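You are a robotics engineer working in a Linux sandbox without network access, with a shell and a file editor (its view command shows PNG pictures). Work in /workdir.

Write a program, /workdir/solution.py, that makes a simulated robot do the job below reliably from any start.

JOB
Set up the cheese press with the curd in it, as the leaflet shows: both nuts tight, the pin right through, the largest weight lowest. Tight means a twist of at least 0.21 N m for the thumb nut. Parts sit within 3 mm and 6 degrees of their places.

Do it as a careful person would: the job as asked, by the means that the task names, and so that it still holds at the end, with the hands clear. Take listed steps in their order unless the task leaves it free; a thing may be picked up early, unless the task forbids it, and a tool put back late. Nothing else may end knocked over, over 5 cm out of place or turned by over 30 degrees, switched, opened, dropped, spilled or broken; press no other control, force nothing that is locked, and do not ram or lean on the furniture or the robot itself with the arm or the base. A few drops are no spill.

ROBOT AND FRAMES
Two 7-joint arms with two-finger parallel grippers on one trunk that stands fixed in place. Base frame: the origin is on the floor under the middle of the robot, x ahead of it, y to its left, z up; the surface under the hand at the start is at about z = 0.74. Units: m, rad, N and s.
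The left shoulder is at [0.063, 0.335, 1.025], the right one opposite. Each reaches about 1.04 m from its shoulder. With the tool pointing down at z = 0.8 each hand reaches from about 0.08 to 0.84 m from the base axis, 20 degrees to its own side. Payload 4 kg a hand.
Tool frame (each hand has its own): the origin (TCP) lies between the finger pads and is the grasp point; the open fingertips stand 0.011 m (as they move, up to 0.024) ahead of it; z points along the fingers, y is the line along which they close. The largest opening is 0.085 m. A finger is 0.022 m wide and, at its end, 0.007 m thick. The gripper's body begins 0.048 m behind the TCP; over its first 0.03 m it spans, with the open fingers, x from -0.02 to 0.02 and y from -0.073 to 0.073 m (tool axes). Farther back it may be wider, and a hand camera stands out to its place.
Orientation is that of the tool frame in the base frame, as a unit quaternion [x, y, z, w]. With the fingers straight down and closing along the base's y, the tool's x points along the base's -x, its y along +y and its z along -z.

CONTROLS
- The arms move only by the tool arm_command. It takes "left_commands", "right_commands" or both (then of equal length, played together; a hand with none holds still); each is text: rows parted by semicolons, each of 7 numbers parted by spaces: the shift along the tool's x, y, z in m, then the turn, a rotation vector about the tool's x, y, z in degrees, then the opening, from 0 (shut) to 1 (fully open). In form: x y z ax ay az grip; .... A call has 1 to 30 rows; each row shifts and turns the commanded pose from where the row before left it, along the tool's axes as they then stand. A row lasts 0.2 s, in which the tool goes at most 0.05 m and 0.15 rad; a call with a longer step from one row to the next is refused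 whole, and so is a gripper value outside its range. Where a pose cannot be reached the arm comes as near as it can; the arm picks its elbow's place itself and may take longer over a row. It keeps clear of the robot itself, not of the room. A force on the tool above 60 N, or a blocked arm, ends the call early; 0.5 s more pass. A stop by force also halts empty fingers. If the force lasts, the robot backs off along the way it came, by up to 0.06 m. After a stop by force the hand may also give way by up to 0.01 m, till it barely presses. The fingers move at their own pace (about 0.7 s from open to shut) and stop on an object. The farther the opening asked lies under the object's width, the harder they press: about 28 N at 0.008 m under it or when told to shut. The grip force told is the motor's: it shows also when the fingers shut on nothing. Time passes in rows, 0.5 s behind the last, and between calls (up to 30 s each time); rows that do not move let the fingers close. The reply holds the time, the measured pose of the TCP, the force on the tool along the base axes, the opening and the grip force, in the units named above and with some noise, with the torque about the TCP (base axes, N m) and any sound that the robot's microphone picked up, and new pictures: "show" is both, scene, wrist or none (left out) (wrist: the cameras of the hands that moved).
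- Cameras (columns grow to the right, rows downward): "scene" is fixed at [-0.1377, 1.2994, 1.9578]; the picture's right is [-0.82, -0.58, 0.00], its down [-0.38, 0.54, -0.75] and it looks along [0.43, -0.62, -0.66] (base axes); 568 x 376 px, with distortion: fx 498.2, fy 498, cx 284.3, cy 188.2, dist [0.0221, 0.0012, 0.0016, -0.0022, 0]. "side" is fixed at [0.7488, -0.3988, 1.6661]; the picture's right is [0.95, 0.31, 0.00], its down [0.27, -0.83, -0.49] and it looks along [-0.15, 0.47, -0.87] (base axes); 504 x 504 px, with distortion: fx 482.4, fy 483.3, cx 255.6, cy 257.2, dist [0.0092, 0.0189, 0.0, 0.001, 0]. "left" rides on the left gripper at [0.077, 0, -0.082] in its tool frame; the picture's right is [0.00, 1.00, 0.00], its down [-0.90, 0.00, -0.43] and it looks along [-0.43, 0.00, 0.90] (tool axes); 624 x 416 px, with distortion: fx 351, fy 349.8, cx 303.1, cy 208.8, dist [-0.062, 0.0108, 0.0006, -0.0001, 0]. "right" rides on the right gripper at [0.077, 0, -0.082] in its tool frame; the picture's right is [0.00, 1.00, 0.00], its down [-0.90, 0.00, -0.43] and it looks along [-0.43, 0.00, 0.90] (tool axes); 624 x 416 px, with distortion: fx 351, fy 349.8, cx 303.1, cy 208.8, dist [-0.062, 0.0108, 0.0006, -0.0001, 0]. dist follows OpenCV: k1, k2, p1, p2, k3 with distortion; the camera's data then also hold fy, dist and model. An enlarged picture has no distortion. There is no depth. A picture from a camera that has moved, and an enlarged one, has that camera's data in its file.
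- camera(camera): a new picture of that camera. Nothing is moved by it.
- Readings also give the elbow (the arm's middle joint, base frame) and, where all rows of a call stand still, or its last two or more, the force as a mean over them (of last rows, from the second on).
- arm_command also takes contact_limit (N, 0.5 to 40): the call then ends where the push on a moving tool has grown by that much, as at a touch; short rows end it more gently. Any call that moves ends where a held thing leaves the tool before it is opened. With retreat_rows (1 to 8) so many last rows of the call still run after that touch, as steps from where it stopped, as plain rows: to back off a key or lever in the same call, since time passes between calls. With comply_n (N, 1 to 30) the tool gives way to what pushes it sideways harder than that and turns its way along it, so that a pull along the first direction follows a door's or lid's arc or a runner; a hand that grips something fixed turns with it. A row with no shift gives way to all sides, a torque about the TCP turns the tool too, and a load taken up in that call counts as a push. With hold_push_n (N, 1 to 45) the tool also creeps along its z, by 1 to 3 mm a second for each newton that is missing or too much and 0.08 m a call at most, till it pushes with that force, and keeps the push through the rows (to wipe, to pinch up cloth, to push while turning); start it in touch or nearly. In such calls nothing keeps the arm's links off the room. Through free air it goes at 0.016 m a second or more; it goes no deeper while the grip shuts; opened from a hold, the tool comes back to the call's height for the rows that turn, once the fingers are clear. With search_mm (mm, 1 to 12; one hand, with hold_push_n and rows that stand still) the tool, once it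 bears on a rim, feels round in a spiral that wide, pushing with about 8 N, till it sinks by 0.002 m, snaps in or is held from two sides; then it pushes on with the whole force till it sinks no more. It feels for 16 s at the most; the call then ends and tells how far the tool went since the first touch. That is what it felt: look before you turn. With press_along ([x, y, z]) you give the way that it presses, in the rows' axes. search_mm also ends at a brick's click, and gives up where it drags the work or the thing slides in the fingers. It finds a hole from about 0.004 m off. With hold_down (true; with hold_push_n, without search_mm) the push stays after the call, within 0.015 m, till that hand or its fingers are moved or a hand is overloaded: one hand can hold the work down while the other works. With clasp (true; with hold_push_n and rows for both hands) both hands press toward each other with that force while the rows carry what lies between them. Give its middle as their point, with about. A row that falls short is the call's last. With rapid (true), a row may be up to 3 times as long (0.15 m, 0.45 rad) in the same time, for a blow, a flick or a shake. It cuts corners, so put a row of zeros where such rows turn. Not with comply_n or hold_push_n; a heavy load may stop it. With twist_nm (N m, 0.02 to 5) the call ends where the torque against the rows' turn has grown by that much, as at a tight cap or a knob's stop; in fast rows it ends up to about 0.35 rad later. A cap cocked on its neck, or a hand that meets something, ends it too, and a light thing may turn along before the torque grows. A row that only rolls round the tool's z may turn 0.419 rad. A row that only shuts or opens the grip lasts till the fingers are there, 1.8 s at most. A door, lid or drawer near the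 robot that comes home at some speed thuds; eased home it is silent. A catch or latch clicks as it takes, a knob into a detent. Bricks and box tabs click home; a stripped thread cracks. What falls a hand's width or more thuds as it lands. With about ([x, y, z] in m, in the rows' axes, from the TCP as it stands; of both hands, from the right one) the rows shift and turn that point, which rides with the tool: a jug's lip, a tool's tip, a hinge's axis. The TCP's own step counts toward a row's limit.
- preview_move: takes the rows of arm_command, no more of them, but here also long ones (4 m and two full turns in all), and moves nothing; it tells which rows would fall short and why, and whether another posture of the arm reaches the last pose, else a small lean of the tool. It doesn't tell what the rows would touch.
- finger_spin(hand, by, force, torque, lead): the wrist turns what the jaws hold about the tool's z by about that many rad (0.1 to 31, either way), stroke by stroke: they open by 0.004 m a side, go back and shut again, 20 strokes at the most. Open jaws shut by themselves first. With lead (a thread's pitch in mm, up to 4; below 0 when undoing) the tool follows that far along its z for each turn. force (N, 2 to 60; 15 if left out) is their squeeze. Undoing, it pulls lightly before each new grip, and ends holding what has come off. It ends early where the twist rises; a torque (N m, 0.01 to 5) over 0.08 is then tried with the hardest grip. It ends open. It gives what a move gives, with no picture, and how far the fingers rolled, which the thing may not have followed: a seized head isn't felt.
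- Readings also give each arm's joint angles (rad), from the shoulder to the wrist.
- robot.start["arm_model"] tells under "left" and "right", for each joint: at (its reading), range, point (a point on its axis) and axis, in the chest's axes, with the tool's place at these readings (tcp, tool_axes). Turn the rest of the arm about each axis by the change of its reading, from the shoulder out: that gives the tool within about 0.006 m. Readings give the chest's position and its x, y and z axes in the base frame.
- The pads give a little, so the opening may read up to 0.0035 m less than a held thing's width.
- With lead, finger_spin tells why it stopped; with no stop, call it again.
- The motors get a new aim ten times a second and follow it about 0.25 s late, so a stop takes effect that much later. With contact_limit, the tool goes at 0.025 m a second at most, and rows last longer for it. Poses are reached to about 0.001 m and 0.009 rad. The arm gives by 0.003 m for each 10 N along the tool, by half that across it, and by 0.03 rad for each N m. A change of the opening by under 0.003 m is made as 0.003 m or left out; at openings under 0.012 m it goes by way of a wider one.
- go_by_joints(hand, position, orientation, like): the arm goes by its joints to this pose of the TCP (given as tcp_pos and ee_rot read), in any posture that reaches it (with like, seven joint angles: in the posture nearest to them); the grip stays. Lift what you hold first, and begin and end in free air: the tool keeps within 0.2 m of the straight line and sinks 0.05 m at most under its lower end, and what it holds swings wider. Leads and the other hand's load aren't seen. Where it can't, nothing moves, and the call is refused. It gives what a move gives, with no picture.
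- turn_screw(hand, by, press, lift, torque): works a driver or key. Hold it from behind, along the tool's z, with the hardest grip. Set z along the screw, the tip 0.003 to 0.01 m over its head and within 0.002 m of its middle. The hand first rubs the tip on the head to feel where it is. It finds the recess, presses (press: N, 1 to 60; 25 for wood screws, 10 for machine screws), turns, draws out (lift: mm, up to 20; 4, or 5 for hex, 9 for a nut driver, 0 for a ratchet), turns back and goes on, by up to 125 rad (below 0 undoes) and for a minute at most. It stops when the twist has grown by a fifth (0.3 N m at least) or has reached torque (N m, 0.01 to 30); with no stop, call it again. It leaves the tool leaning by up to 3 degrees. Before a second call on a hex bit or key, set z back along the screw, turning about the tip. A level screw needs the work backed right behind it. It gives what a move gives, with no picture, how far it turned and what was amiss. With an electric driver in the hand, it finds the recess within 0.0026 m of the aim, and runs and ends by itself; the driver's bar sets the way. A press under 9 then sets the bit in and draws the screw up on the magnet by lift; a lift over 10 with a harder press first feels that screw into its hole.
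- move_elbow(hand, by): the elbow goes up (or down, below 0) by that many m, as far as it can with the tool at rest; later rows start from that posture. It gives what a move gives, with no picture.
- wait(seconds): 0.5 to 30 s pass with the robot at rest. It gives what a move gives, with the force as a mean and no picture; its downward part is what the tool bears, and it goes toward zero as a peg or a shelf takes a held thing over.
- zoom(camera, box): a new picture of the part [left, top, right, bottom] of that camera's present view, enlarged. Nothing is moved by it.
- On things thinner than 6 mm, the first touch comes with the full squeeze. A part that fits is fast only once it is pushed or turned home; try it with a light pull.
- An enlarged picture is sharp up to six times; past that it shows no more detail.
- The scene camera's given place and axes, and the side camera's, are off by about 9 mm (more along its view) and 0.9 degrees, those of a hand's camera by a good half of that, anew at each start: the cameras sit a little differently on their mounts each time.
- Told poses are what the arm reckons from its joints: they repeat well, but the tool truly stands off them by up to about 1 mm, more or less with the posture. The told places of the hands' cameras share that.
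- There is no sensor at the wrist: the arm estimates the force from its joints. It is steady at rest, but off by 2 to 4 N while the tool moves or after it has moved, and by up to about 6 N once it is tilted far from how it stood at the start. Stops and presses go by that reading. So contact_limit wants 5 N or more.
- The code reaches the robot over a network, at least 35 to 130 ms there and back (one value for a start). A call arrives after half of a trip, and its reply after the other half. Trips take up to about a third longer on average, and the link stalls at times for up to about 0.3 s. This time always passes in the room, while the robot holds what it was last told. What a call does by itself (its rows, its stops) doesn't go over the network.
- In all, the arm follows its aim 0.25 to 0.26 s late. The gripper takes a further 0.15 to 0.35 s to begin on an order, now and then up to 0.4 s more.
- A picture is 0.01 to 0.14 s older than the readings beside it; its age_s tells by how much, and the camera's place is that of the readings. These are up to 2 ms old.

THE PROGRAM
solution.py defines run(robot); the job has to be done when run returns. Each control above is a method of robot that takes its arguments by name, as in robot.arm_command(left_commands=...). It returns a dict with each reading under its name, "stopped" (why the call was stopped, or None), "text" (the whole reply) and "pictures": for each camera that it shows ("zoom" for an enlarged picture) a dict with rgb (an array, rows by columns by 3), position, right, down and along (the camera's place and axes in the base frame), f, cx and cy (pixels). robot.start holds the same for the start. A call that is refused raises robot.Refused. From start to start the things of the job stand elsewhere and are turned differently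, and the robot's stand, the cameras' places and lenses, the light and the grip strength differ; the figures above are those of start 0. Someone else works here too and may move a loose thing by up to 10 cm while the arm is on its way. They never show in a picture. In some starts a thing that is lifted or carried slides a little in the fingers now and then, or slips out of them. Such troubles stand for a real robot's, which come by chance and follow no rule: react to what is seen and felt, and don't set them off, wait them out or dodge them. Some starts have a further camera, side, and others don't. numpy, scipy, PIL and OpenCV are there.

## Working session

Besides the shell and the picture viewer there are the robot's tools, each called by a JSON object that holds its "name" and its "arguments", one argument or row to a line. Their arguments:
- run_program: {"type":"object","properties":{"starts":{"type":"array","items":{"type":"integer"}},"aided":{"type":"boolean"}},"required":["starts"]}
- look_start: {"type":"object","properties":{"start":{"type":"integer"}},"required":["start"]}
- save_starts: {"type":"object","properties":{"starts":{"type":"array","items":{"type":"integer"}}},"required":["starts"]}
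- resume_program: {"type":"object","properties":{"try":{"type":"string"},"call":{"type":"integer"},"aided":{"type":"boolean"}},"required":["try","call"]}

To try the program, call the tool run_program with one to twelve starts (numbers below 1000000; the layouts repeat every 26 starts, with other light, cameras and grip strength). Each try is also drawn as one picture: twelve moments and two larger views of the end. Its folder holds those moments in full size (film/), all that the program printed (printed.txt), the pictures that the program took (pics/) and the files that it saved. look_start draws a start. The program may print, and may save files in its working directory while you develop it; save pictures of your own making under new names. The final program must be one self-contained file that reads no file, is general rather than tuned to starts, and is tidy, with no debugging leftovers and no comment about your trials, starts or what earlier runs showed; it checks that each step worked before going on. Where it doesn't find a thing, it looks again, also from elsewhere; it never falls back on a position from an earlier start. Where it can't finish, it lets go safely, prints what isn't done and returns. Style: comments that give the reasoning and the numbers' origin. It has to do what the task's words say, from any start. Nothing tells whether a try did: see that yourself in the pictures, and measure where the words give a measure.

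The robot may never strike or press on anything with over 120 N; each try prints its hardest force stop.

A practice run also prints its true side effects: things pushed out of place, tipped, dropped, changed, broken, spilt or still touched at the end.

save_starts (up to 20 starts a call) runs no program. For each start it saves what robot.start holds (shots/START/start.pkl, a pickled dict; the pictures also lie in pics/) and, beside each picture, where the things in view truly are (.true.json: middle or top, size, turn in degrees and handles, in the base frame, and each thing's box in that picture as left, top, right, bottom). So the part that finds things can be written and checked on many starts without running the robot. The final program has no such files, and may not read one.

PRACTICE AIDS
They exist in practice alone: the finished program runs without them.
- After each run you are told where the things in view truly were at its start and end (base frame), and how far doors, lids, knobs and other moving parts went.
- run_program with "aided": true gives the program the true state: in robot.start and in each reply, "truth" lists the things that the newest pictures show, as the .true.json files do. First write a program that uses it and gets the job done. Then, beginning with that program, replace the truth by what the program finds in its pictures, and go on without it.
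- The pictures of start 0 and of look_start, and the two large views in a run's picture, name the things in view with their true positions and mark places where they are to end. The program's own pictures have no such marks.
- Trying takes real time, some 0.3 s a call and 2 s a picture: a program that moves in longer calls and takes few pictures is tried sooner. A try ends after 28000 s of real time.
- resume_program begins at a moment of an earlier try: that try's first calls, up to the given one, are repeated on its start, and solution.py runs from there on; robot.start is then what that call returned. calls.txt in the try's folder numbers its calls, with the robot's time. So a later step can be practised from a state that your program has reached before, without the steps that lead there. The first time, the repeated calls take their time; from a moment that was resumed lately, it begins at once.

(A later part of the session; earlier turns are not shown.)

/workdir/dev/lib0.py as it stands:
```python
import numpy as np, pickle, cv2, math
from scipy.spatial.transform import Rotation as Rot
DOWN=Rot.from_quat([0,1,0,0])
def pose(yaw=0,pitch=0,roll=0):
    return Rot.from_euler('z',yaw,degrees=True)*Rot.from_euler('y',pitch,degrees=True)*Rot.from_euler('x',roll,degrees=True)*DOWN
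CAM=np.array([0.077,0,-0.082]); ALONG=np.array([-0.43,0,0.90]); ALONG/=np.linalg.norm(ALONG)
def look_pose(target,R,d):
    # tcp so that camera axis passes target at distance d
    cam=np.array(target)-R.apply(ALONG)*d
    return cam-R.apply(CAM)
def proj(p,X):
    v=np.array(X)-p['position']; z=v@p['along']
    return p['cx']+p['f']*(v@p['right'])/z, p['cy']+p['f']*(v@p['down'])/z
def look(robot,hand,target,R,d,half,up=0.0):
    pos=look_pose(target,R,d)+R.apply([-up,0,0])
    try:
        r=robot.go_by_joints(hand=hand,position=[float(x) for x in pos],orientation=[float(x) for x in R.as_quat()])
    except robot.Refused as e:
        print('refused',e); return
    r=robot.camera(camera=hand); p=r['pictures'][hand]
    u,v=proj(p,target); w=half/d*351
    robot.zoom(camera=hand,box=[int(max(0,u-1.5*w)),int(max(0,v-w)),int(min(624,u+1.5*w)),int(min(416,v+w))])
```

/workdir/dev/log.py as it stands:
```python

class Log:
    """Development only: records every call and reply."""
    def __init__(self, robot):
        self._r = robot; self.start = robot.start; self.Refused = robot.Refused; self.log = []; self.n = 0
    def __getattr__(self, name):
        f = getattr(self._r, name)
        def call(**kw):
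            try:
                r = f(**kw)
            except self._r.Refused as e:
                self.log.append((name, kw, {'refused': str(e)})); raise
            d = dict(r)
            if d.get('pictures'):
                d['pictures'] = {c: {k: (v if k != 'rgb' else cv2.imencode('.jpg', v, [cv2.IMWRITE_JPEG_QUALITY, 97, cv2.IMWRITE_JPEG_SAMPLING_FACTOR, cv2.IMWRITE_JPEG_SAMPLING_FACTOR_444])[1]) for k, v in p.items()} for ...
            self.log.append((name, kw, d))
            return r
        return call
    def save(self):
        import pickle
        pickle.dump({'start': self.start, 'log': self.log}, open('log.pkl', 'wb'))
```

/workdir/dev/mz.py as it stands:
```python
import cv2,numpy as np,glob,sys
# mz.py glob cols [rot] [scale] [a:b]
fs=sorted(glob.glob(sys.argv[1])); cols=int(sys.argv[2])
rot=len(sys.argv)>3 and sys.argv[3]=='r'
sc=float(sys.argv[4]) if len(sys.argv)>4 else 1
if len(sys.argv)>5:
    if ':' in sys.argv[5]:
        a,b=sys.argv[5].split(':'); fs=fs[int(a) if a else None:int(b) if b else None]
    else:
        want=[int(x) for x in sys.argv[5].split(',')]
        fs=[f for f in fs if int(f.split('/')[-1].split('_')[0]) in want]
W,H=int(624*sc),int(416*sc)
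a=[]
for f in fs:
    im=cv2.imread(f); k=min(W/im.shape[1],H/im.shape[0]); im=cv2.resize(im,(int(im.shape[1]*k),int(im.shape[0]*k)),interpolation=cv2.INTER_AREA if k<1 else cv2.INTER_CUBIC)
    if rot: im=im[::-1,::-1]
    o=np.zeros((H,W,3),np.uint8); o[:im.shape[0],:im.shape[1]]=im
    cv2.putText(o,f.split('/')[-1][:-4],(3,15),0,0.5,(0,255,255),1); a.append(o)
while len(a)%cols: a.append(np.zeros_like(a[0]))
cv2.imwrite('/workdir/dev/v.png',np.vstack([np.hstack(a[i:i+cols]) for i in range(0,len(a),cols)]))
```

{"name": "run_program", "arguments": {
  "starts": [15]
}}

```text
start 15: the program ran to its end; ended at 98 s after 77 calls; force stops 0; side effects: none; picture: runs/008_start15/film.png
truly, at the start (base frame, m): cheese press base middle [0.606, 0.065, 0.812], turned -82.0 degrees; whey dish middle [0.53, 0.3, 0.749], turned -90.0 degrees; cheese mould middle [0.531, 0.427, 0.769], turned -51.0 degrees; round of curd middle [0.66, 0.332, 0.766], turned -78.0 degrees; wooden follower middle [0.67, 0.5, 0.754], turned 57.0 degrees; head rail middle [0.424, 0.054, 0.772], turned -88.0 degrees; press plunger middle [0.719, 0.172, 0.771], turned -160.0 degrees; press arm middle [0.48, 0.047, 0.769], turned -90.0 degrees; pivot pin middle [0.488, -0.188, 0.747], turned -70.0 degrees; large iron weight middle [0.483, -0.327, 0.746], turned -54.0 degrees; middle iron weight middle [0.474, -0.16, 0.746], turned -170.0 degrees; small iron weight middle [0.399, -0.295, 0.746], turned -173.0 degrees; thumb nut middle [0.446, 0.299, 0.747], turned 78.0 degrees; thumb nut middle [0.465, -0.246, 0.747], turned 10.0 degrees; pin holder middle [0.652, -0.21, 0.753], turned -90.0 degrees; curd saucer middle [0.66, 0.332, 0.747], turned -78.0 degrees
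truly, at the end (base frame, m): cheese press base middle [0.606, 0.065, 0.812], turned -82.0 degrees; whey dish middle [0.53, 0.3, 0.749], turned -90.0 degrees; cheese mould middle [0.531, 0.427, 0.769], turned -51.0 degrees; round of curd middle [0.66, 0.332, 0.766], turned -78.0 degrees; wooden follower middle [0.67, 0.5, 0.754], turned 57.0 degrees; head rail middle [0.424, 0.054, 0.772], turned -88.0 degrees; press plunger middle [0.719, 0.172, 0.771], turned -160.0 degrees; press arm middle [0.48, 0.047, 0.769], turned -90.0 degrees; pivot pin middle [0.488, -0.188, 0.747], turned -70.0 degrees; large iron weight middle [0.483, -0.327, 0.746], turned -54.0 degrees; middle iron weight middle [0.474, -0.16, 0.746], turned -170.0 degrees; small iron weight middle [0.399, -0.295, 0.746], turned -173.0 degrees; thumb nut middle [0.446, 0.299, 0.747], turned 78.0 degrees; thumb nut middle [0.465, -0.246, 0.747], turned 10.0 degrees; pin holder middle [0.652, -0.21, 0.753], turned -90.0 degrees; curd saucer middle [0.66, 0.332, 0.747], turned -78.0 degrees
 on the row's line, as far along as the tool got"]
[0, 0, 0, 0, 0, 0, 0.2] 2 77.4 [0.3998, 0.4996, 0.7644] [0.001, 1.0, 0.002, 0.002] [-0.9, -0.8, 1.3] 0.0171 0.0 None
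[0, 0, 0.001, 0, 0, 0, 0.2] 3 78.6 [0.3999, 0.4997, 0.7643] [0.001, 1.0, 0.001, 0.001] [-1.2, -0.8, 3.8] 0.0171 0.2 None
[0, 0, 0.001, 0, 0, 0, 0.2] 3 79.8 [0.3999, 0.4997, 0.7643] [0.001, 1.0, 0.001, 0.001] [-1.7, -0.9, 6.2] 0.0171 0.0 None
[0, 0, -0.001, 0, 0, 0, 0.2] 3 81.0 [0.3999, 0.4997, 0.7643] [0.001, 1.0, 0.001, 0.001] [-1.1, -0.9, 4.1] 0.0171 0.1 None
[0, 0, -0.002, 0, 0, 0, 0.2] 3 82.2 [0.3998, 0.4997, 0.7652] [0.001, 1.0, 0.002, 0.002] [0.0, -1.1, 0.2] 0.0171 0.1 None
[0, 0, -0.002, 0, 0, 0, 0.2] 3 83.4 [0.3998, 0.4997, 0.7668] [0.001, 1.0, 0.002, 0.002] [0.9, -0.2, 0.6] 0.0171 0.0 None
[0, 0, -0.027733333333333315, 0, 0, 0, 0.2] 3 84.7 [0.3993, 0.5, 0.8504] [0.0, 1.0, 0.002, 0.002] [-0.2, 0.0, -0.1] 0.0171 0.1 None
[0, 0, 0, 0, 0, 0, 0] 1 85.9 [0.3993, 0.5, 0.8504] [0.001, 1.0, 0.002, 0.002] [-0.3, 0.0, -0.1] 0.0 18.7 None
[0, 0, 0.035, 0, 0, 0, 0] 3 87.1 [0.3998, 0.4999, 0.78] [0.001, 1.0, 0.002, 0.002] [0.7, -0.2, 0.7] 0.0 18.6 None
[0, 0, 0.002, 0, 0, 0, 0] 20 89.8 [0.3999, 0.4999, 0.764] [0.001, 1.0, 0.001, 0.002] [0.0, -1.8, 1.9] 0.0 18.2 stopped in row 11 (left hand): the force on the tool changed by as much as was asked; the commanded pose now lies on the row's line, as far along as the tool got
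['chest position: [0.0001, 0.0002, 1.0247]', 'chest axes: [[1.0, 0.0, 0.0], [0.0, 1.0, 0.0], [0.0, 0.0, 1.0]]', "stopped in row 11 (left hand): the force on the tool changed by as much as was asked; the commanded pose now lies on the row's line, as far along as the tool got"]
[0, 0, 0, 0, 0, 0, 0] 2 90.8 [0.4001, 0.4998, 0.764] [0.001, 1.0, 0.002, 0.002] [0.2, -2.0, 1.3] 0.0 18.2 None
[0, 0, 0.001, 0, 0, 0, 0] 3 92.0 [0.4002, 0.4999, 0.764] [0.001, 1.0, 0.002, 0.002] [-0.1, -2.1, 3.9] 0.0 18.6 None
[0, 0, 0.001, 0, 0, 0, 0] 3 93.2 [0.4002, 0.4999, 0.764] [0.0, 1.0, 0.001, 0.001] [-0.6, -2.3, 6.4] 0.0 18.5 None
[0, 0, -0.001, 0, 0, 0, 0] 3 94.3 [0.4002, 0.4999, 0.764] [0.001, 1.0, 0.001, 0.002] [0.0, -2.1, 4.2] 0.0 18.4 None
[0, 0, -0.002, 0, 0, 0, 0] 3 95.7 [0.4003, 0.4999, 0.7651] [0.001, 1.0, 0.002, 0.002] [-0.2, -1.0, 0.5] 0.0 17.9 None
[0, 0, -0.002, 0, 0, 0, 0] 3 96.8 [0.4003, 0.5, 0.7672] [0.001, 1.0, 0.002, 0.002] [1.7, 0.2, -0.3] 0.0 18.2 None
[0, 0, -0.027599999999999996, 0, 0, 0, 0] 3 98.0 [0.3995, 0.5002, 0.8502] [0.0, 1.0, 0.002, 0.002] [0.0, -0.9, -0.5] 0.0 18.4 None
```

```bash
cd /workdir; cat runs/008_start15/printed.txt | sed 's/, /,/g' | cut -c1-220 | head -62
```

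```text
[0.03,0,0,0,0,0,1] 5 1.6 [0.4202,0.3636,1.0157] [0.0,1.0,0.0,0.0] [0.3,-1.0,1.1] 0.0851 0.1 None
[0.0003,0,0,0,0,0,1] 1 2.4 [0.4204,0.3636,1.0157] [0.0,1.0,0.0,0.0] [0.3,-1.0,1.2] 0.0851 0.1 None
[0.0003,0,0,0,0,0,1] 1 3.2 [0.4204,0.3635,1.0157] [0.0,1.0,0.0,0.0] [0.3,-1.1,1.2] 0.0851 0.1 None
[0.0003,0,0,0,0,0,1] 1 4.0 [0.4204,0.3635,1.0157] [0.0,1.0,0.0,0.0] [0.3,-1.1,1.2] 0.0851 0.0 None
[0.0003,0,0,0,0,0,1] 1 4.8 [0.4195,0.3642,1.0161] [0.0,1.0,0.0,0.0] [1.7,-1.1,0.2] 0.0851 0.1 None
[0.0003,0,0,0,0,0,1] 1 5.6 [0.419,0.3632,1.0161] [0.0,1.0,0.0,0.0] [1.2,0.4,-0.6] 0.0851 0.1 None
[0.0003,0,0,0,0,0,1] 1 6.4 [0.419,0.3634,1.0161] [0.0,1.0,0.0,0.0] [1.2,0.4,-0.7] 0.0851 0.1 None
[0.0006,0,0,0,0,0,1] 2 7.5 [0.4182,0.3639,1.0161] [0.0,1.0,0.0,0.0] [0.8,-1.3,0.5] 0.0851 0.1 None
[0.0006,0,0,0,0,0,1] 2 8.5 [0.4182,0.3639,1.0161] [0.0,1.0,0.0,0.0] [0.9,-1.3,0.5] 0.0851 0.0 None
[0.0006,0,0,0,0,0,1] 2 9.5 [0.4168,0.3637,1.0157] [0.0,1.0,0.0,0.0] [0.9,-2.2,-1.2] 0.0851 0.1 None
[-0.001,0,0,0,0,0,1] 2 10.5 [0.4182,0.364,1.0158] [0.0,1.0,0.0,0.0] [0.7,-0.8,1.0] 0.0851 0.1 None
[-0.001,0,0,0,0,0,1] 2 11.5 [0.419,0.3632,1.0158] [0.0,1.0,0.0,0.0] [1.0,0.4,1.0] 0.0851 0.1 None
[-0.001,0,0,0,0,0,1] 2 12.5 [0.4203,0.3633,1.0158] [0.0,1.0,0.0,0.0] [0.5,-0.8,-0.5] 0.0851 0.1 None
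[0,0.0004,0,0,0,0,1] 2 13.5 [0.4203,0.3633,1.0159] [0.0,1.0,0.0,0.0] [0.5,-0.9,-0.4] 0.0851 0.2 None
[0,0.0004,0,0,0,0,1] 2 14.5 [0.4206,0.3649,1.0157] [0.0,1.0,0.0,0.0] [1.2,-2.4,0.6] 0.0851 0.0 None
[0,0.0004,0,0,0,0,1] 2 15.4 [0.4206,0.3647,1.0157] [0.0,1.0,0.0,0.0] [1.2,-2.4,0.5] 0.0851 0.0 None
[0,0,0.0004,0,0,0,1] 2 16.4 [0.4197,0.3651,1.0159] [0.0,1.0,0.0,0.0] [0.6,-1.0,0.4] 0.0851 0.0 None
[0,0,0.0004,0,0,0,1] 2 17.4 [0.4196,0.365,1.0147] [0.0,1.0,0.0,0.0] [0.8,-1.0,0.2] 0.0851 0.1 None
[0,0,0.0004,0,0,0,1] 2 18.5 [0.4196,0.365,1.0149] [0.0,1.0,0.0,0.0] [0.8,-1.0,0.2] 0.0851 0.0 None
[0,0,0,0.2,0,0,1] 2 19.5 [0.4196,0.365,1.0148] [0.0,1.0,0.0,0.0] [0.8,-1.1,0.2] 0.0851 0.0 None
[0,0,0,0.2,0,0,1] 2 20.5 [0.4196,0.365,1.0148] [0.0,1.0,0.0,0.0] [0.9,-1.1,0.3] 0.0851 0.2 None
[0,0,0,0.2,0,0,1] 2 21.4 [0.4196,0.3651,1.0148] [0.0,1.0,-0.006,0.001] [1.0,-0.6,0.7] 0.0851 0.2 None
[0,0.0002,0,0,0,0,1] 10 24.0 [0.4196,0.3666,1.015] [0.0,1.0,-0.006,0.001] [0.8,-0.7,0.6] 0.0851 0.1 None
[0,0,0,0,0,0,1] 1 24.8 [0.4196,0.3666,1.0149] [0.0,1.0,-0.006,0.001] [0.8,-0.6,0.6] 0.0851 0.1 None
[0,0,-0.002,0,0,0,1] 3 26.0 [0.4202,0.3673,1.0149] [0.0,1.0,-0.006,0.001] [0.9,-0.7,0.9] 0.0851 0.1 None
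[0,0,-0.002,0,0,0,1] 3 27.2 [0.4201,0.3673,1.0149] [0.0,1.0,-0.006,0.001] [1.5,-0.8,0.8] 0.0851 0.1 None
29.7 [0.3996,0.4997,0.8497] [0.001,1.0,0.001,0.001] [1.1,0.5,1.0] 0.0851 0.1 None
[0,0,0,0,0,0,1] 1 30.5 [0.3999,0.4996,0.8501] [0.001,1.0,0.002,0.001] [1.2,0.4,0.9] 0.0851 0.1 None
[0,0,0.035,0,0,0,1] 3 31.6 [0.4,0.5003,0.7804] [0.0,1.0,0.001,0.001] [0.9,-1.0,-0.4] 0.0851 0.0 None
[0,0,0.002,0,0,0,1] 20 35.5 [0.4002,0.4999,0.7511] [0.001,1.0,0.001,0.001] [0.7,0.7,2.1] 0.0851 0.2 stopped in row 16 (left hand): the force on the tool changed by as much as was asked; the commanded pose now lies on the
['chest position: [0.0001,0.0002,1.0247]','chest axes: [[1.0,0.0,0.0],[0.0,1.0,0.0],[0.0,0.0,1.0]]',"stopped in row 16 (left hand): the force on the tool changed by as much as was asked; the commanded pose now lies on th
[0,0,0,0,0,0,1] 2 36.5 [0.4003,0.4997,0.7511] [0.001,1.0,0.001,0.001] [0.9,0.4,1.6] 0.0851 0.2 None
[0,0,0.001,0,0,0,1] 3 37.7 [0.4004,0.4998,0.751] [0.001,1.0,0.0,0.001] [0.8,0.4,4.0] 0.0851 0.6 None
[0,0,0.001,0,0,0,1] 3 38.9 [0.4004,0.4998,0.751] [0.001,1.0,0.0,0.001] [0.2,0.3,6.7] 0.0851 0.4 None
[0,0,-0.001,0,0,0,1] 3 40.1 [0.4004,0.4998,0.751] [0.001,1.0,0.0,0.001] [0.6,0.4,4.5] 0.0851 0.6 None
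[0,0,-0.002,0,0,0,1] 3 41.3 [0.4002,0.4997,0.7519] [0.001,1.0,0.002,0.001] [0.9,-0.5,1.3] 0.0851 0.2 None
[0,0,-0.002,0,0,0,1] 3 42.5 [0.4003,0.4997,0.754] [0.001,1.0,0.002,0.001] [0.4,0.5,0.6] 0.0851 0.1 None
[0,0,-0.031999999999999994,0,0,0,1] 3 43.9 [0.3998,0.5002,0.8502] [0.001,1.0,0.002,0.001] [2.6,-1.2,1.4] 0.0851 0.0 None
[0,0,0,0,0,0,0.7] 1 45.1 [0.3999,0.5002,0.8501] [0.001,1.0,0.002,0.001] [2.5,-1.2,1.4] 0.0591 0.0 None
[0,0,0.035,0,0,0,0.7] 3 46.3 [0.3998,0.4996,0.78] [0.0,1.0,0.002,0.001] [0.6,0.2,-0.3] 0.0591 0.1 None
[0,0,0.002,0,0,0,0.7] 20 49.3 [0.3999,0.5003,0.7593] [0.001,1.0,0.001,0.001] [0.6,0.2,3.1] 0.0591 0.0 stopped in row 12 (left hand): the force on the tool changed by as much as was asked; the commanded pose now lies on t
['chest position: [0.0001,0.0002,1.0247]','chest axes: [[1.0,0.0,0.0],[0.0,1.0,0.0],[0.0,0.0,1.0]]',"stopped in row 12 (left hand): the force on the tool changed by as much as was asked; the commanded pose now lies on th
[0,0,0,0,0,0,0.7] 2 50.3 [0.3999,0.5002,0.7593] [0.001,1.0,0.001,0.001] [0.5,-0.1,2.7] 0.0591 0.1 None
[0,0,0.001,0,0,0,0.7] 3 51.5 [0.4,0.5003,0.7592] [0.001,1.0,0.0,0.001] [0.2,0.1,5.2] 0.0596 0.3 None
[0,0,0.001,0,0,0,0.7] 3 52.9 [0.4,0.5003,0.7592] [0.001,1.0,0.0,0.001] [-0.3,-0.4,7.9] 0.0596 1.1 None
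[0,0,-0.001,0,0,0,0.7] 3 54.1 [0.4,0.5003,0.7592] [0.001,1.0,0.0,0.001] [0.2,-0.1,5.8] 0.0596 1.1 None
[0,0,-0.002,0,0,0,0.7] 3 55.2 [0.3997,0.5001,0.7601] [0.001,1.0,0.002,0.001] [0.0,-1.1,1.3] 0.0591 0.0 None
[0,0,-0.002,0,0,0,0.7] 3 56.5 [0.4,0.5001,0.7621] [0.001,1.0,0.002,0.001] [0.6,-1.5,0.6] 0.0591 0.1 None
[0,0,-0.029299999999999993,0,0,0,0.7] 3 57.8 [0.3995,0.5,0.8504] [0.001,1.0,0.002,0.001] [0.1,-0.8,-0.6] 0.0591 0.0 None
[0,0,0,0,0,0,0.4] 1 59.2 [0.3995,0.5,0.8503] [0.001,1.0,0.002,0.001] [0.3,-1.0,-0.3] 0.0344 0.0 None
[0,0,0.035,0,0,0,0.4] 3 60.4 [0.3995,0.4997,0.7798] [0.001,1.0,0.002,0.001] [1.9,-0.3,1.5] 0.0344 0.0 None
[0,0,0.002,0,0,0,0.4] 20 63.1 [0.4001,0.5001,0.7632] [0.001,1.0,0.001,0.001] [0.7,-0.5,1.0] 0.0344 0.0 stopped in row 10 (left hand): the force on the tool changed by as much as was asked; the commanded pose now lies on 
['chest position: [0.0001,0.0002,1.0247]','chest axes: [[1.0,0.0,0.0],[0.0,1.0,0.0],[0.0,0.0,1.0]]',"stopped in row 10 (left hand): the force on the tool changed by as much as was asked; the commanded pose now lies on th
[0,0,0,0,0,0,0.4] 2 64.0 [0.4003,0.5,0.7632] [0.001,1.0,0.002,0.001] [0.9,-0.8,0.3] 0.0344 0.1 None
[0,0,0.001,0,0,0,0.4] 3 65.2 [0.4004,0.5,0.7631] [0.001,1.0,0.001,0.001] [0.7,-0.7,2.8] 0.0344 0.7 None
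[0,0,0.001,0,0,0,0.4] 3 66.4 [0.4004,0.5001,0.7631] [0.001,1.0,0.0,0.001] [0.2,-0.8,5.3] 0.0344 0.8 None
[0,0,-0.001,0,0,0,0.4] 3 67.6 [0.4004,0.5001,0.7631] [0.001,1.0,0.001,0.001] [0.6,-0.8,3.2] 0.0344 0.6 None
[0,0,-0.002,0,0,0,0.4] 3 68.8 [0.4003,0.5,0.764] [0.001,1.0,0.002,0.001] [0.9,0.0,0.1] 0.0344 0.1 None
[0,0,-0.002,0,0,0,0.4] 3 70.0 [0.4003,0.5001,0.7665] [0.001,1.0,0.002,0.001] [-0.2,-0.2,0.8] 0.0344 0.1 None
[0,0,-0.02783333333333334,0,0,0,0.4] 3 71.2 [0.4002,0.5003,0.8498] [0.001,1.0,0.002,0.002] [0.5,0.2,1.5] 0.0344 0.0 None
[0,0,0,0,0,0,0.2] 1 72.4 [0.4003,0.5003,0.8496] [0.001,1.0,0.002,0.002] [0.1,0.6,1.8] 0.0171 0.1 None
[0,0,0.035,0,0,0,0.2] 3 73.6 [0.3996,0.4999,0.7793] [0.001,1.0,0.002,0.001] [-0.6,-0.3,2.1] 0.0171 0.0 None
```

```bash
cd /workdir; cat dev/lib0.py dev/log.py > solution.py; cat >> solution.py <<'E'
def zoomat(robot,hand,X,half):
    p=robot.camera(camera=hand)['pictures'][hand] if 0 else None
def run(robot):
    robot=Log(robot)
    T={}
    for t in robot.start['truth']: T.setdefault(t['name'],[]).append(t)
    def C(n,k=0): return np.array(T[n][k]['centre'])
    def cmd(h,rows,**k):
        return robot.arm_command(**{h+'_commands':';'.join(' '.join(str(x) for x in q) for q in rows)},**k)
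    def goto(h,pos,R):
        try: robot.go_by_joints(hand=h,position=[float(x) for x in pos],orientation=[float(x) for x in R.as_quat()])
        except robot.Refused as e:
            print('refused',h,pos,e); return None
        return robot.wait(seconds=0.6)
    def view(h,R,d,targets):
        X=np.array(targets[0][0])
        r=goto(h,look_pose(X,R,d)+R.apply([-0.03,0,0]),R)
        if r is None: return
        p=robot.camera(camera=h)['pictures'][h]
        for X,half in targets:
            u,v=proj(p,X); w=max(35,half/np.linalg.norm(X-p['position'])*351)
            b=[int(max(0,u-1.5*w)),int(max(0,v-w)),int(min(624,u+1.5*w)),int(min(416,v+w))]
            if b[2]-b[0]>30 and b[3]-b[1]>30: robot.zoom(camera=h,box=b)
    def fingers(h):
        for g,boxes in ((1,([0,236,270,416],[340,236,610,416])),(0.5,([135,206,450,416],)),(0,([170,236,440,416],))):
            cmd(h,[[0,0,0,0,0,0,g]]); robot.wait(seconds=0.5)
            for b in boxes: robot.zoom(camera=h,box=b)
        cmd(h,[[0,0,0,0,0,0,1]])
    goto('left',[0.5,0.62,0.88],pose()); fingers('left')
    goto('right',[0.5,-0.5,0.88],pose()); fingers('right')
    goto('right',[0.3,-0.5,1.05],pose())
    D,M,U,F=C('whey dish'),C('cheese mould'),C('round of curd'),C('wooden follower')
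    N=C('thumb nut',0)
    for yaw,pitch in ((0,15),(0,-20),(90,0),(-90,0),(180,0),(60,-25)):
        view('left',pose(yaw,pitch),0.32,[(D,0.06),(M,0.05),(U,0.06),(F,0.04),(N,0.02)])
    B=C('cheese press base'); Rl=C('head rail'); A=C('press arm'); P=C('press plunger')
    for yaw,pitch in ((0,15),(0,-25),(70,-10),(-70,-10)):
        view('left',pose(yaw,pitch),0.42,[(B+[0,0,-0.04],0.13),(B+[0,0.1,0.04],0.04),(B+[0,-0.02,0.04],0.04),(B+[0,0.04,-0.05],0.06),(P,0.04)])
    for yaw,pitch in ((0,20),(0,-25),(70,-10),(-70,-10)):
        view('left',pose(yaw,pitch),0.36,[((Rl+A)/2,0.11),(Rl+[0,0.09,0],0.04),(Rl+[0,-0.05,-0.02],0.045),(A+[0,0.12,-0.02],0.03),(A+[0,-0.12,0],0.04)])
    goto('left',[0.35,0.5,1.05],pose())
    W=[C(n+' iron weight') for n in ('large','middle','small')]; Pi=C('pivot pin'); H=C('pin holder')
    for yaw,pitch in ((0,15),(0,-20),(90,0),(-90,0),(180,0)):
        view('right',pose(yaw,pitch),0.30,[(C('thumb nut',1),0.02),(W[0],0.035),(W[1],0.03),(W[2],0.03),(Pi,0.035),(H,0.05)])
    # each hand seen by the other
    goto('left',[0.45,0.10,1.12],pose(0,0))
    goto('right',[0.45,-0.22,1.20],pose(90,-60)); robot.camera(camera='right')
    cmd('left',[[0,0,0,0,0,0,0.35]]); robot.camera(camera='right')
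    goto('left',[0.45,0.10,1.12],pose(90,0)); robot.camera(camera='right')
    for g in (0,0.7,1):
        cmd('left',[[0,0,0,0,0,0,g]]); robot.camera(camera='right')
    robot.save()
E
```

```text
(no output)
```

{"name": "run_program", "arguments": {
  "starts": [15],
  "aided": true
}}

```text
start 15: the program ran to its end; ended at 213 s after 193 calls; force stops 0; side effects: none; picture: runs/009_start15/film.png
truly, at the start (base frame, m): cheese press base middle [0.606, 0.065, 0.812], turned -82.0 degrees; whey dish middle [0.53, 0.3, 0.749], turned -90.0 degrees; cheese mould middle [0.531, 0.427, 0.769], turned -51.0 degrees; round of curd middle [0.66, 0.332, 0.766], turned -78.0 degrees; wooden follower middle [0.67, 0.5, 0.754], turned 57.0 degrees; head rail middle [0.424, 0.054, 0.772], turned -88.0 degrees; press plunger middle [0.719, 0.172, 0.771], turned -160.0 degrees; press arm middle [0.48, 0.047, 0.769], turned -90.0 degrees; pivot pin middle [0.488, -0.188, 0.747], turned -70.0 degrees; large iron weight middle [0.483, -0.327, 0.746], turned -54.0 degrees; middle iron weight middle [0.474, -0.16, 0.746], turned -170.0 degrees; small iron weight middle [0.399, -0.295, 0.746], turned -173.0 degrees; thumb nut middle [0.446, 0.299, 0.747], turned 78.0 degrees; thumb nut middle [0.465, -0.246, 0.747], turned 10.0 degrees; pin holder middle [0.652, -0.21, 0.753], turned -90.0 degrees; curd saucer middle [0.66, 0.332, 0.747], turned -78.0 degrees
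truly, at the end (base frame, m): cheese press base middle [0.606, 0.065, 0.812], turned -82.0 degrees; whey dish middle [0.53, 0.3, 0.749], turned -90.0 degrees; cheese mould middle [0.531, 0.427, 0.769], turned -51.0 degrees; round of curd middle [0.66, 0.332, 0.766], turned -78.0 degrees; wooden follower middle [0.67, 0.5, 0.754], turned 57.0 degrees; head rail middle [0.424, 0.054, 0.772], turned -88.0 degrees; press plunger middle [0.719, 0.172, 0.771], turned -160.0 degrees; press arm middle [0.48, 0.047, 0.769], turned -90.0 degrees; pivot pin middle [0.488, -0.188, 0.747], turned -70.0 degrees; large iron weight middle [0.483, -0.327, 0.746], turned -54.0 degrees; middle iron weight middle [0.474, -0.16, 0.746], turned -170.0 degrees; small iron weight middle [0.399, -0.295, 0.746], turned -173.0 degrees; thumb nut middle [0.446, 0.299, 0.747], turned 78.0 degrees; thumb nut middle [0.465, -0.246, 0.747], turned 10.0 degrees
refused left [0.61132218 0.065      1.07801741] it found no way there; nothing moved
```

```bash
cd /workdir; cat runs/009_start15/printed.txt | tail; ls runs/009_start15/pics/*.png | wc -l; python3 dev/mz.py 'runs/009_start15/pics/*_right.png' 3 n 1 -6:
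```

```text
refused left [0.61132218 0.065      1.07801741] it found no way there; nothing moved
128
```

View /workdir/dev/v.png

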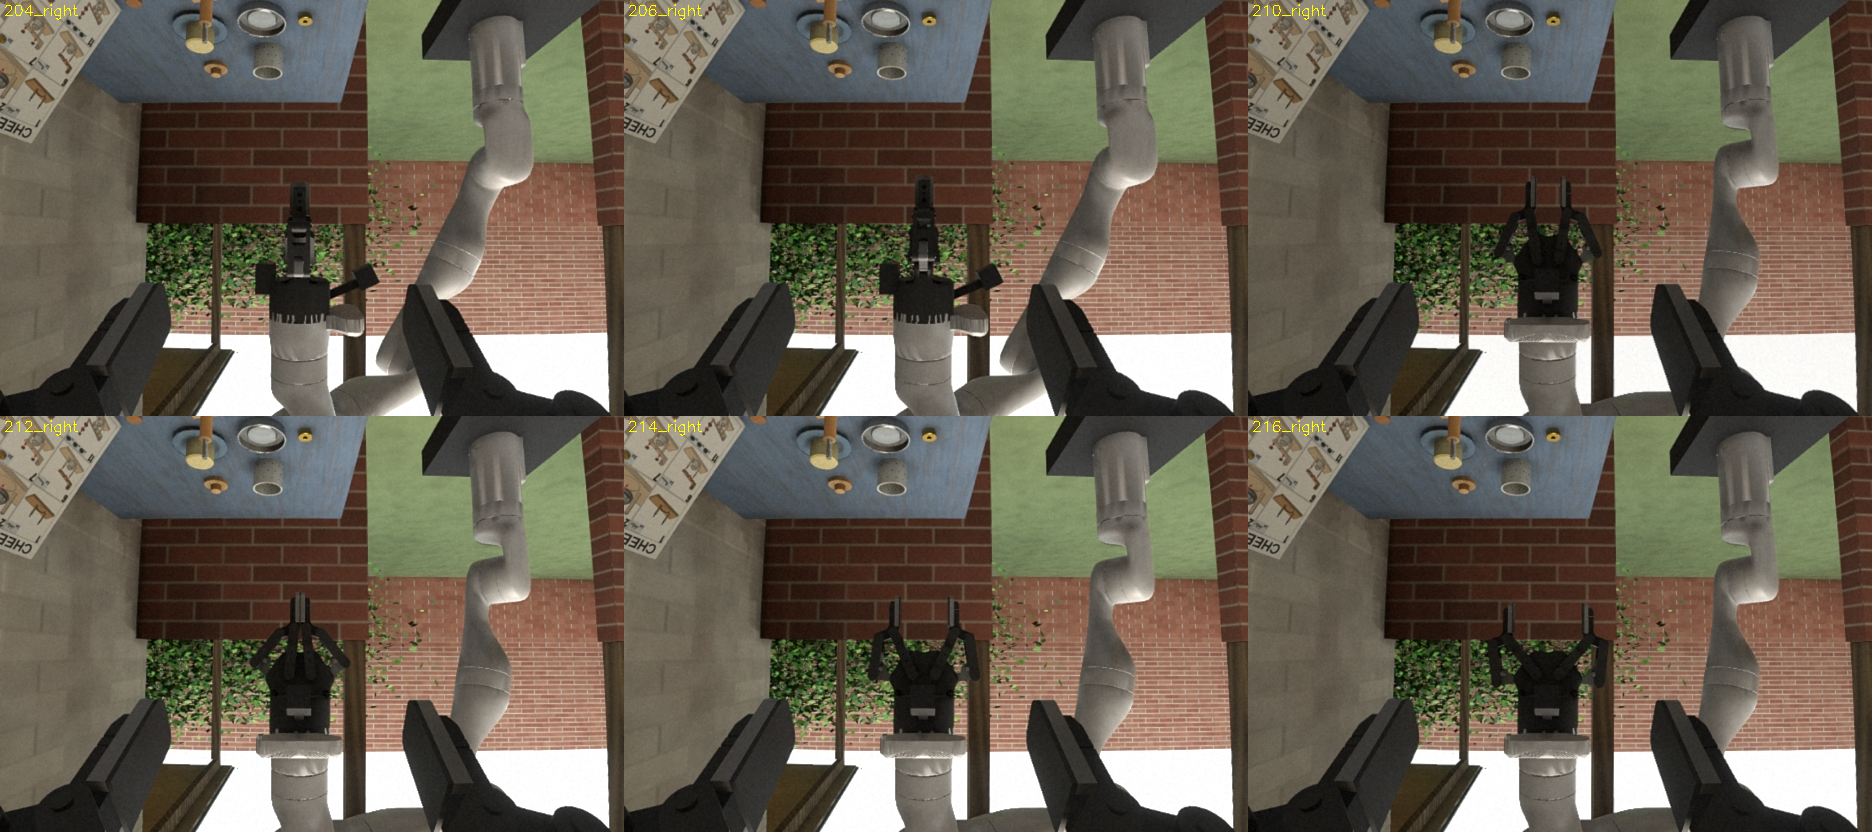

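```bash
cd /workdir; ls . dev runs; python3 dev/mz.py 'runs/009_start15/pics/*_zoom.png' 4 n 0.75 0:8
```

```text
.:
dev
pics
runs
shots
solution.py
start0

dev:
kin.py
lib0.py
log.py
m0.png
m12.png
m18.png
m24.png
m6.png
mont.py
mz.py
tr.py
v.png

runs:
003_start2
004_start0
005_start0
006_start0
007_start15
008_start15
009_start15
```

View /workdir/dev/v.png

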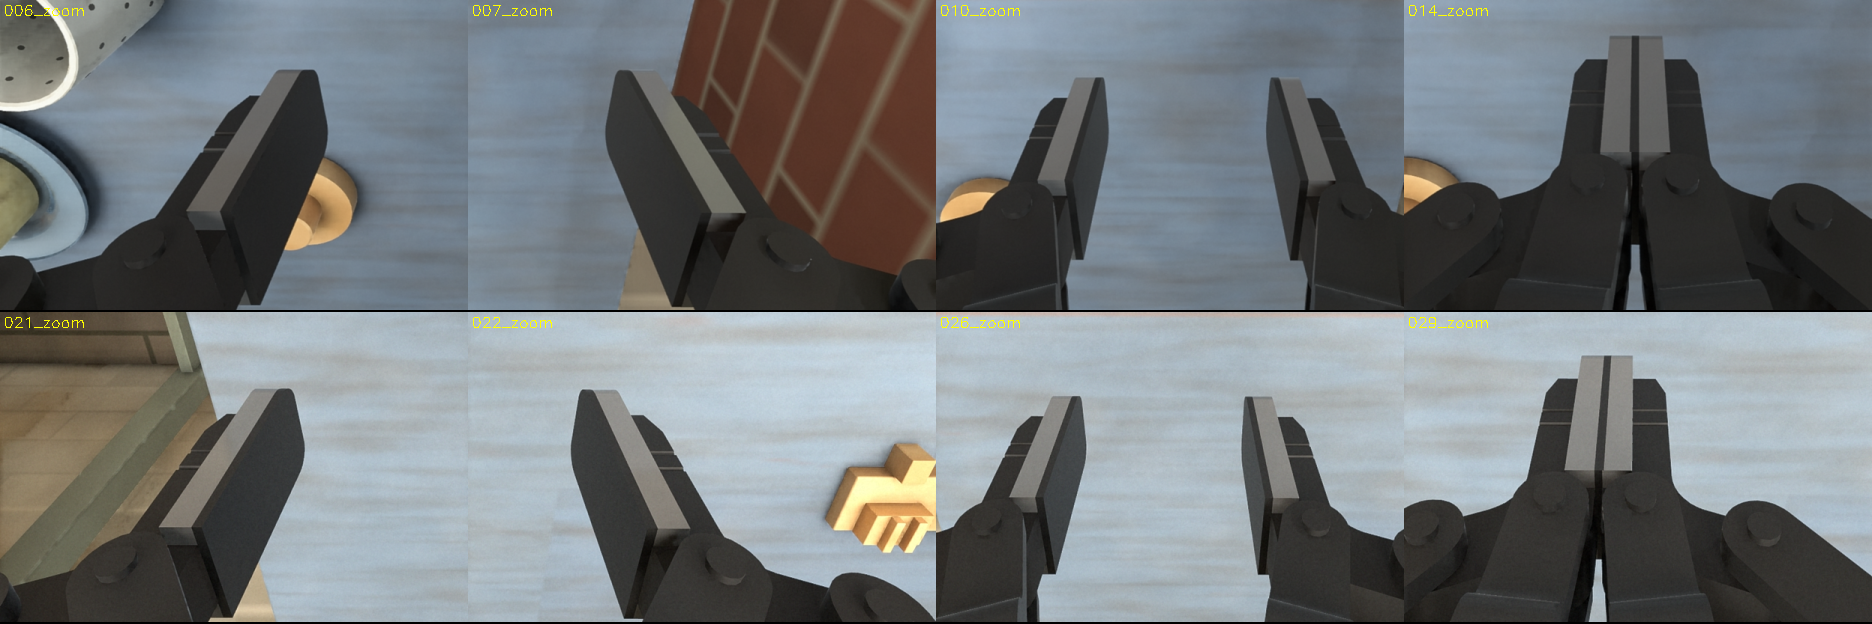

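```bash
cd /workdir; cat > dev/ld.py <<'E'
import pickle, numpy as np, cv2
from scipy.spatial.transform import Rotation as Rot
def load(run):
    import glob
    d=pickle.load(open(glob.glob(f'/workdir/runs/{run}*/log.pkl')[0],'rb'))
    pics=[]; last=d['start']
    for i,(name,kw,r) in enumerate(d['log']):
        if 'left_tcp_pos' in r: last=r
        for c,p in (r.get('pictures') or {}).items():
            p=dict(p); p['rgb']=cv2.imdecode(p['rgb'],1); p['hand']=kw.get('camera',c); p['kind']=c; p['call']=i+1; p['read']=last; p['kw']=kw
            pics.append(p)
    return d,pics
E
cat > dev/ba.py <<'E'
import sys; sys.path.insert(0,'/workdir/dev')
from ld import *
from scipy.optimize import least_squares
d,pics=load('009')
for h in ('left','right'):
    T=[];Rr=[]
    for p in pics:
        if p['hand']!=h: continue
        R=Rot.from_quat(p['read'][h+'_ee_rot']).as_matrix()
        T.append(R.T@(p['position']-p['read'][h+'_tcp_pos'])); Rr.append(R.T@np.c_[p['right'],p['down'],p['along']])
    print(h,np.median(T,0),np.std(T,0),np.median(Rr,0), np.degrees(np.arcsin(np.median(Rr,0)[0,2])))
sift=cv2.SIFT_create(contrastThreshold=0.015)
def rays(p,uv):
    K=np.array([[p['f'],0,p['cx']],[0,p.get('fy',p['f']),p['cy']],[0,0,1]])
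    n=cv2.undistortPoints((uv+OFF).reshape(-1,1,2).astype(float),K,np.array(p.get('dist',np.zeros(5)),float)).reshape(-1,2)
    return np.c_[n,np.ones(len(n))]
OFF=0.5
out={}
for h in ('left','right'):
    P=[p for p in pics if p['hand']==h and p['position'][2]>0.98 and p['along'][2]<-0.5]
    for p in P:
        k,ds=sift.detectAndCompute(cv2.cvtColor(p['rgb'],cv2.COLOR_RGB2GRAY),None)
        p['uv']=np.array([x.pt for x in k])-0.25; p['ds']=ds; p['R']=np.c_[p['right'],p['down'],p['along']]
    M=[]
    bf=cv2.BFMatcher()
    for i,a in enumerate(P):
        for b in P[:i]:
            if np.linalg.norm(a['position']-b['position'])<0.03 or a['ds'] is None or b['ds'] is None or a['kind']!=b['kind']: continue
            m=[x[0] for x in bf.knnMatch(a['ds'],b['ds'],k=2) if len(x)==2 and x[0].distance<0.75*x[1].distance]
            if not m: continue
            ra=rays(a,a['uv'][[x.queryIdx for x in m]]); rb=rays(b,b['uv'][[x.trainIdx for x in m]])
            for x,y in zip(ra,rb):
                u=a['R']@x; v=b['R']@y
                A=a['position']+u*(0.74-a['position'][2])/u[2]; B=b['position']+v*(0.74-b['position'][2])/v[2]
                if np.linalg.norm(A-B)<0.05: M.append((a['position'],a['R'],x,b['position'],b['R'],y,a['kind']=='zoom'))
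    pa,Ra,xa,pb,Rb,xb,z=[np.array(x) for x in zip(*M)]
    def geo(q):
        dR=Rot.from_rotvec(q[3:6]).as_matrix()
        A=pa+Ra@q[:3]; B=pb+Rb@q[:3]
        u=np.einsum('nij,nj->ni',Ra,xa@dR.T); v=np.einsum('nij,nj->ni',Rb,xb@dR.T)
        return A,B,u,v
    def res(q):
        A,B,u,v=geo(q); n=np.cross(u,v); n/=np.linalg.norm(n,axis=1)[:,None]
        return ((A-B)*n).sum(1)*1000*np.where(z,1,0.5)
    q=np.zeros(6)
    for fs in (3,1,0.4,0.2):
        q=least_squares(res,q,loss='cauchy',f_scale=fs,x_scale=0.001).x
    r=res(q); print(h,len(r),z.sum(),np.round(q[:3]*1000,2),np.round(np.degrees(q[3:]),3),np.median(abs(r)),(abs(r)<0.4).mean())
    A,B,u,v=geo(q); n=np.cross(u,v); t=(np.cross(B-A,v)*n).sum(1)/(n*n).sum(1); X=A+u*t[:,None]
    hh,e=np.histogram(X[abs(r)<0.4,2],np.arange(0.73,0.76,0.0005)); print([(round(a,4),int(b)) for a,b in zip(e,hh) if b>10])
    out[h]=q
pickle.dump(out,open('/workdir/dev/ba009.pkl','wb'))
for p in pics[:12]: print(p['kind'],p['kw'],p['f'],p['cx'],p['cy'],p['rgb'].shape)
E
python3 dev/ba.py
```

```text
left [ 0.07660577  0.00056711 -0.08076191] [0.00053894 0.00048321 0.00018191] [[ 1.77130253e-03 -9.02317526e-01 -4.31118410e-01]
 [ 1.00000549e+00  1.40000000e-03  8.85611740e-04]
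 [ 4.99999000e-06 -4.31112323e-01  9.02316398e-01]] -25.538558237989143
right [ 0.07693804  0.00015106 -0.08105548] [0.00038157 0.00044668 0.00020656] [[ 1.53695602e-03 -9.02395066e-01 -4.30969880e-01]
 [ 1.00000460e+00  1.52191019e-03  1.01586497e-03]
 [-2.27720188e-04 -4.30977834e-01  9.02388849e-01]] -25.529126896189574
left 2339 1517 [ 1.26 -1.9  -4.5 ] [-0.028 -0.564  0.058] 1.4619138578311996 0.29200513039760584
[(np.float64(0.748), 11), (np.float64(0.75), 15), (np.float64(0.7505), 20), (np.float64(0.751), 31), (np.float64(0.7515), 43), (np.float64(0.752), 52), (np.float64(0.7525), 41), (np.float64(0.753), 11), (np.float64(0.7575), 16), (np.float64(0.758), 12)]
right 1707 1560 [-1.2000e-01 -2.7870e+01  2.8961e+02] [  -2.69    26.175 -131.075] 0.10471622489371382 0.9976567076742824
[(np.float64(0.7405), 56), (np.float64(0.741), 69), (np.float64(0.7415), 66), (np.float64(0.742), 61), (np.float64(0.7425), 39), (np.float64(0.743), 36), (np.float64(0.7435), 252), (np.float64(0.744), 498), (np.float64(0.7445), 417), (np.float64(0.745), 151), (np.float64(0.7455), 32)]
zoom {'camera': 'left', 'box': [0, 236, 270, 416]} 750.9 691.9 -58.5 (414, 624, 3)
zoom {'camera': 'left', 'box': [340, 236, 610, 416]} 749.9 -76.5 -58.4 (414, 624, 3)
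zoom {'camera': 'left', 'box': [135, 206, 450, 416]} 666.9 333.1 5.4 (414, 624, 3)
zoom {'camera': 'left', 'box': [170, 236, 440, 416]} 777.9 307.4 -60.6 (414, 624, 3)
zoom {'camera': 'right', 'box': [0, 236, 270, 416]} 750.9 691.9 -58.5 (414, 624, 3)
zoom {'camera': 'right', 'box': [340, 236, 610, 416]} 749.9 -76.5 -58.4 (414, 624, 3)
zoom {'camera': 'right', 'box': [135, 206, 450, 416]} 666.9 333.1 5.4 (414, 624, 3)
zoom {'camera': 'right', 'box': [170, 236, 440, 416]} 777.9 307.4 -60.6 (414, 624, 3)
left {'camera': 'left'} 351.0 303.1 208.8 (416, 624, 3)
zoom {'camera': 'left', 'box': [198, 110, 404, 247]} 1046.9 318.2 298.8 (414, 624, 3)
zoom {'camera': 'left', 'box': [372, 126, 540, 238]} 1248.7 -246.0 306.2 (414, 624, 3)
zoom {'camera': 'left', 'box': [241, 262, 432, 390]} 1094.8 204.5 -166.8 (414, 624, 3)
```

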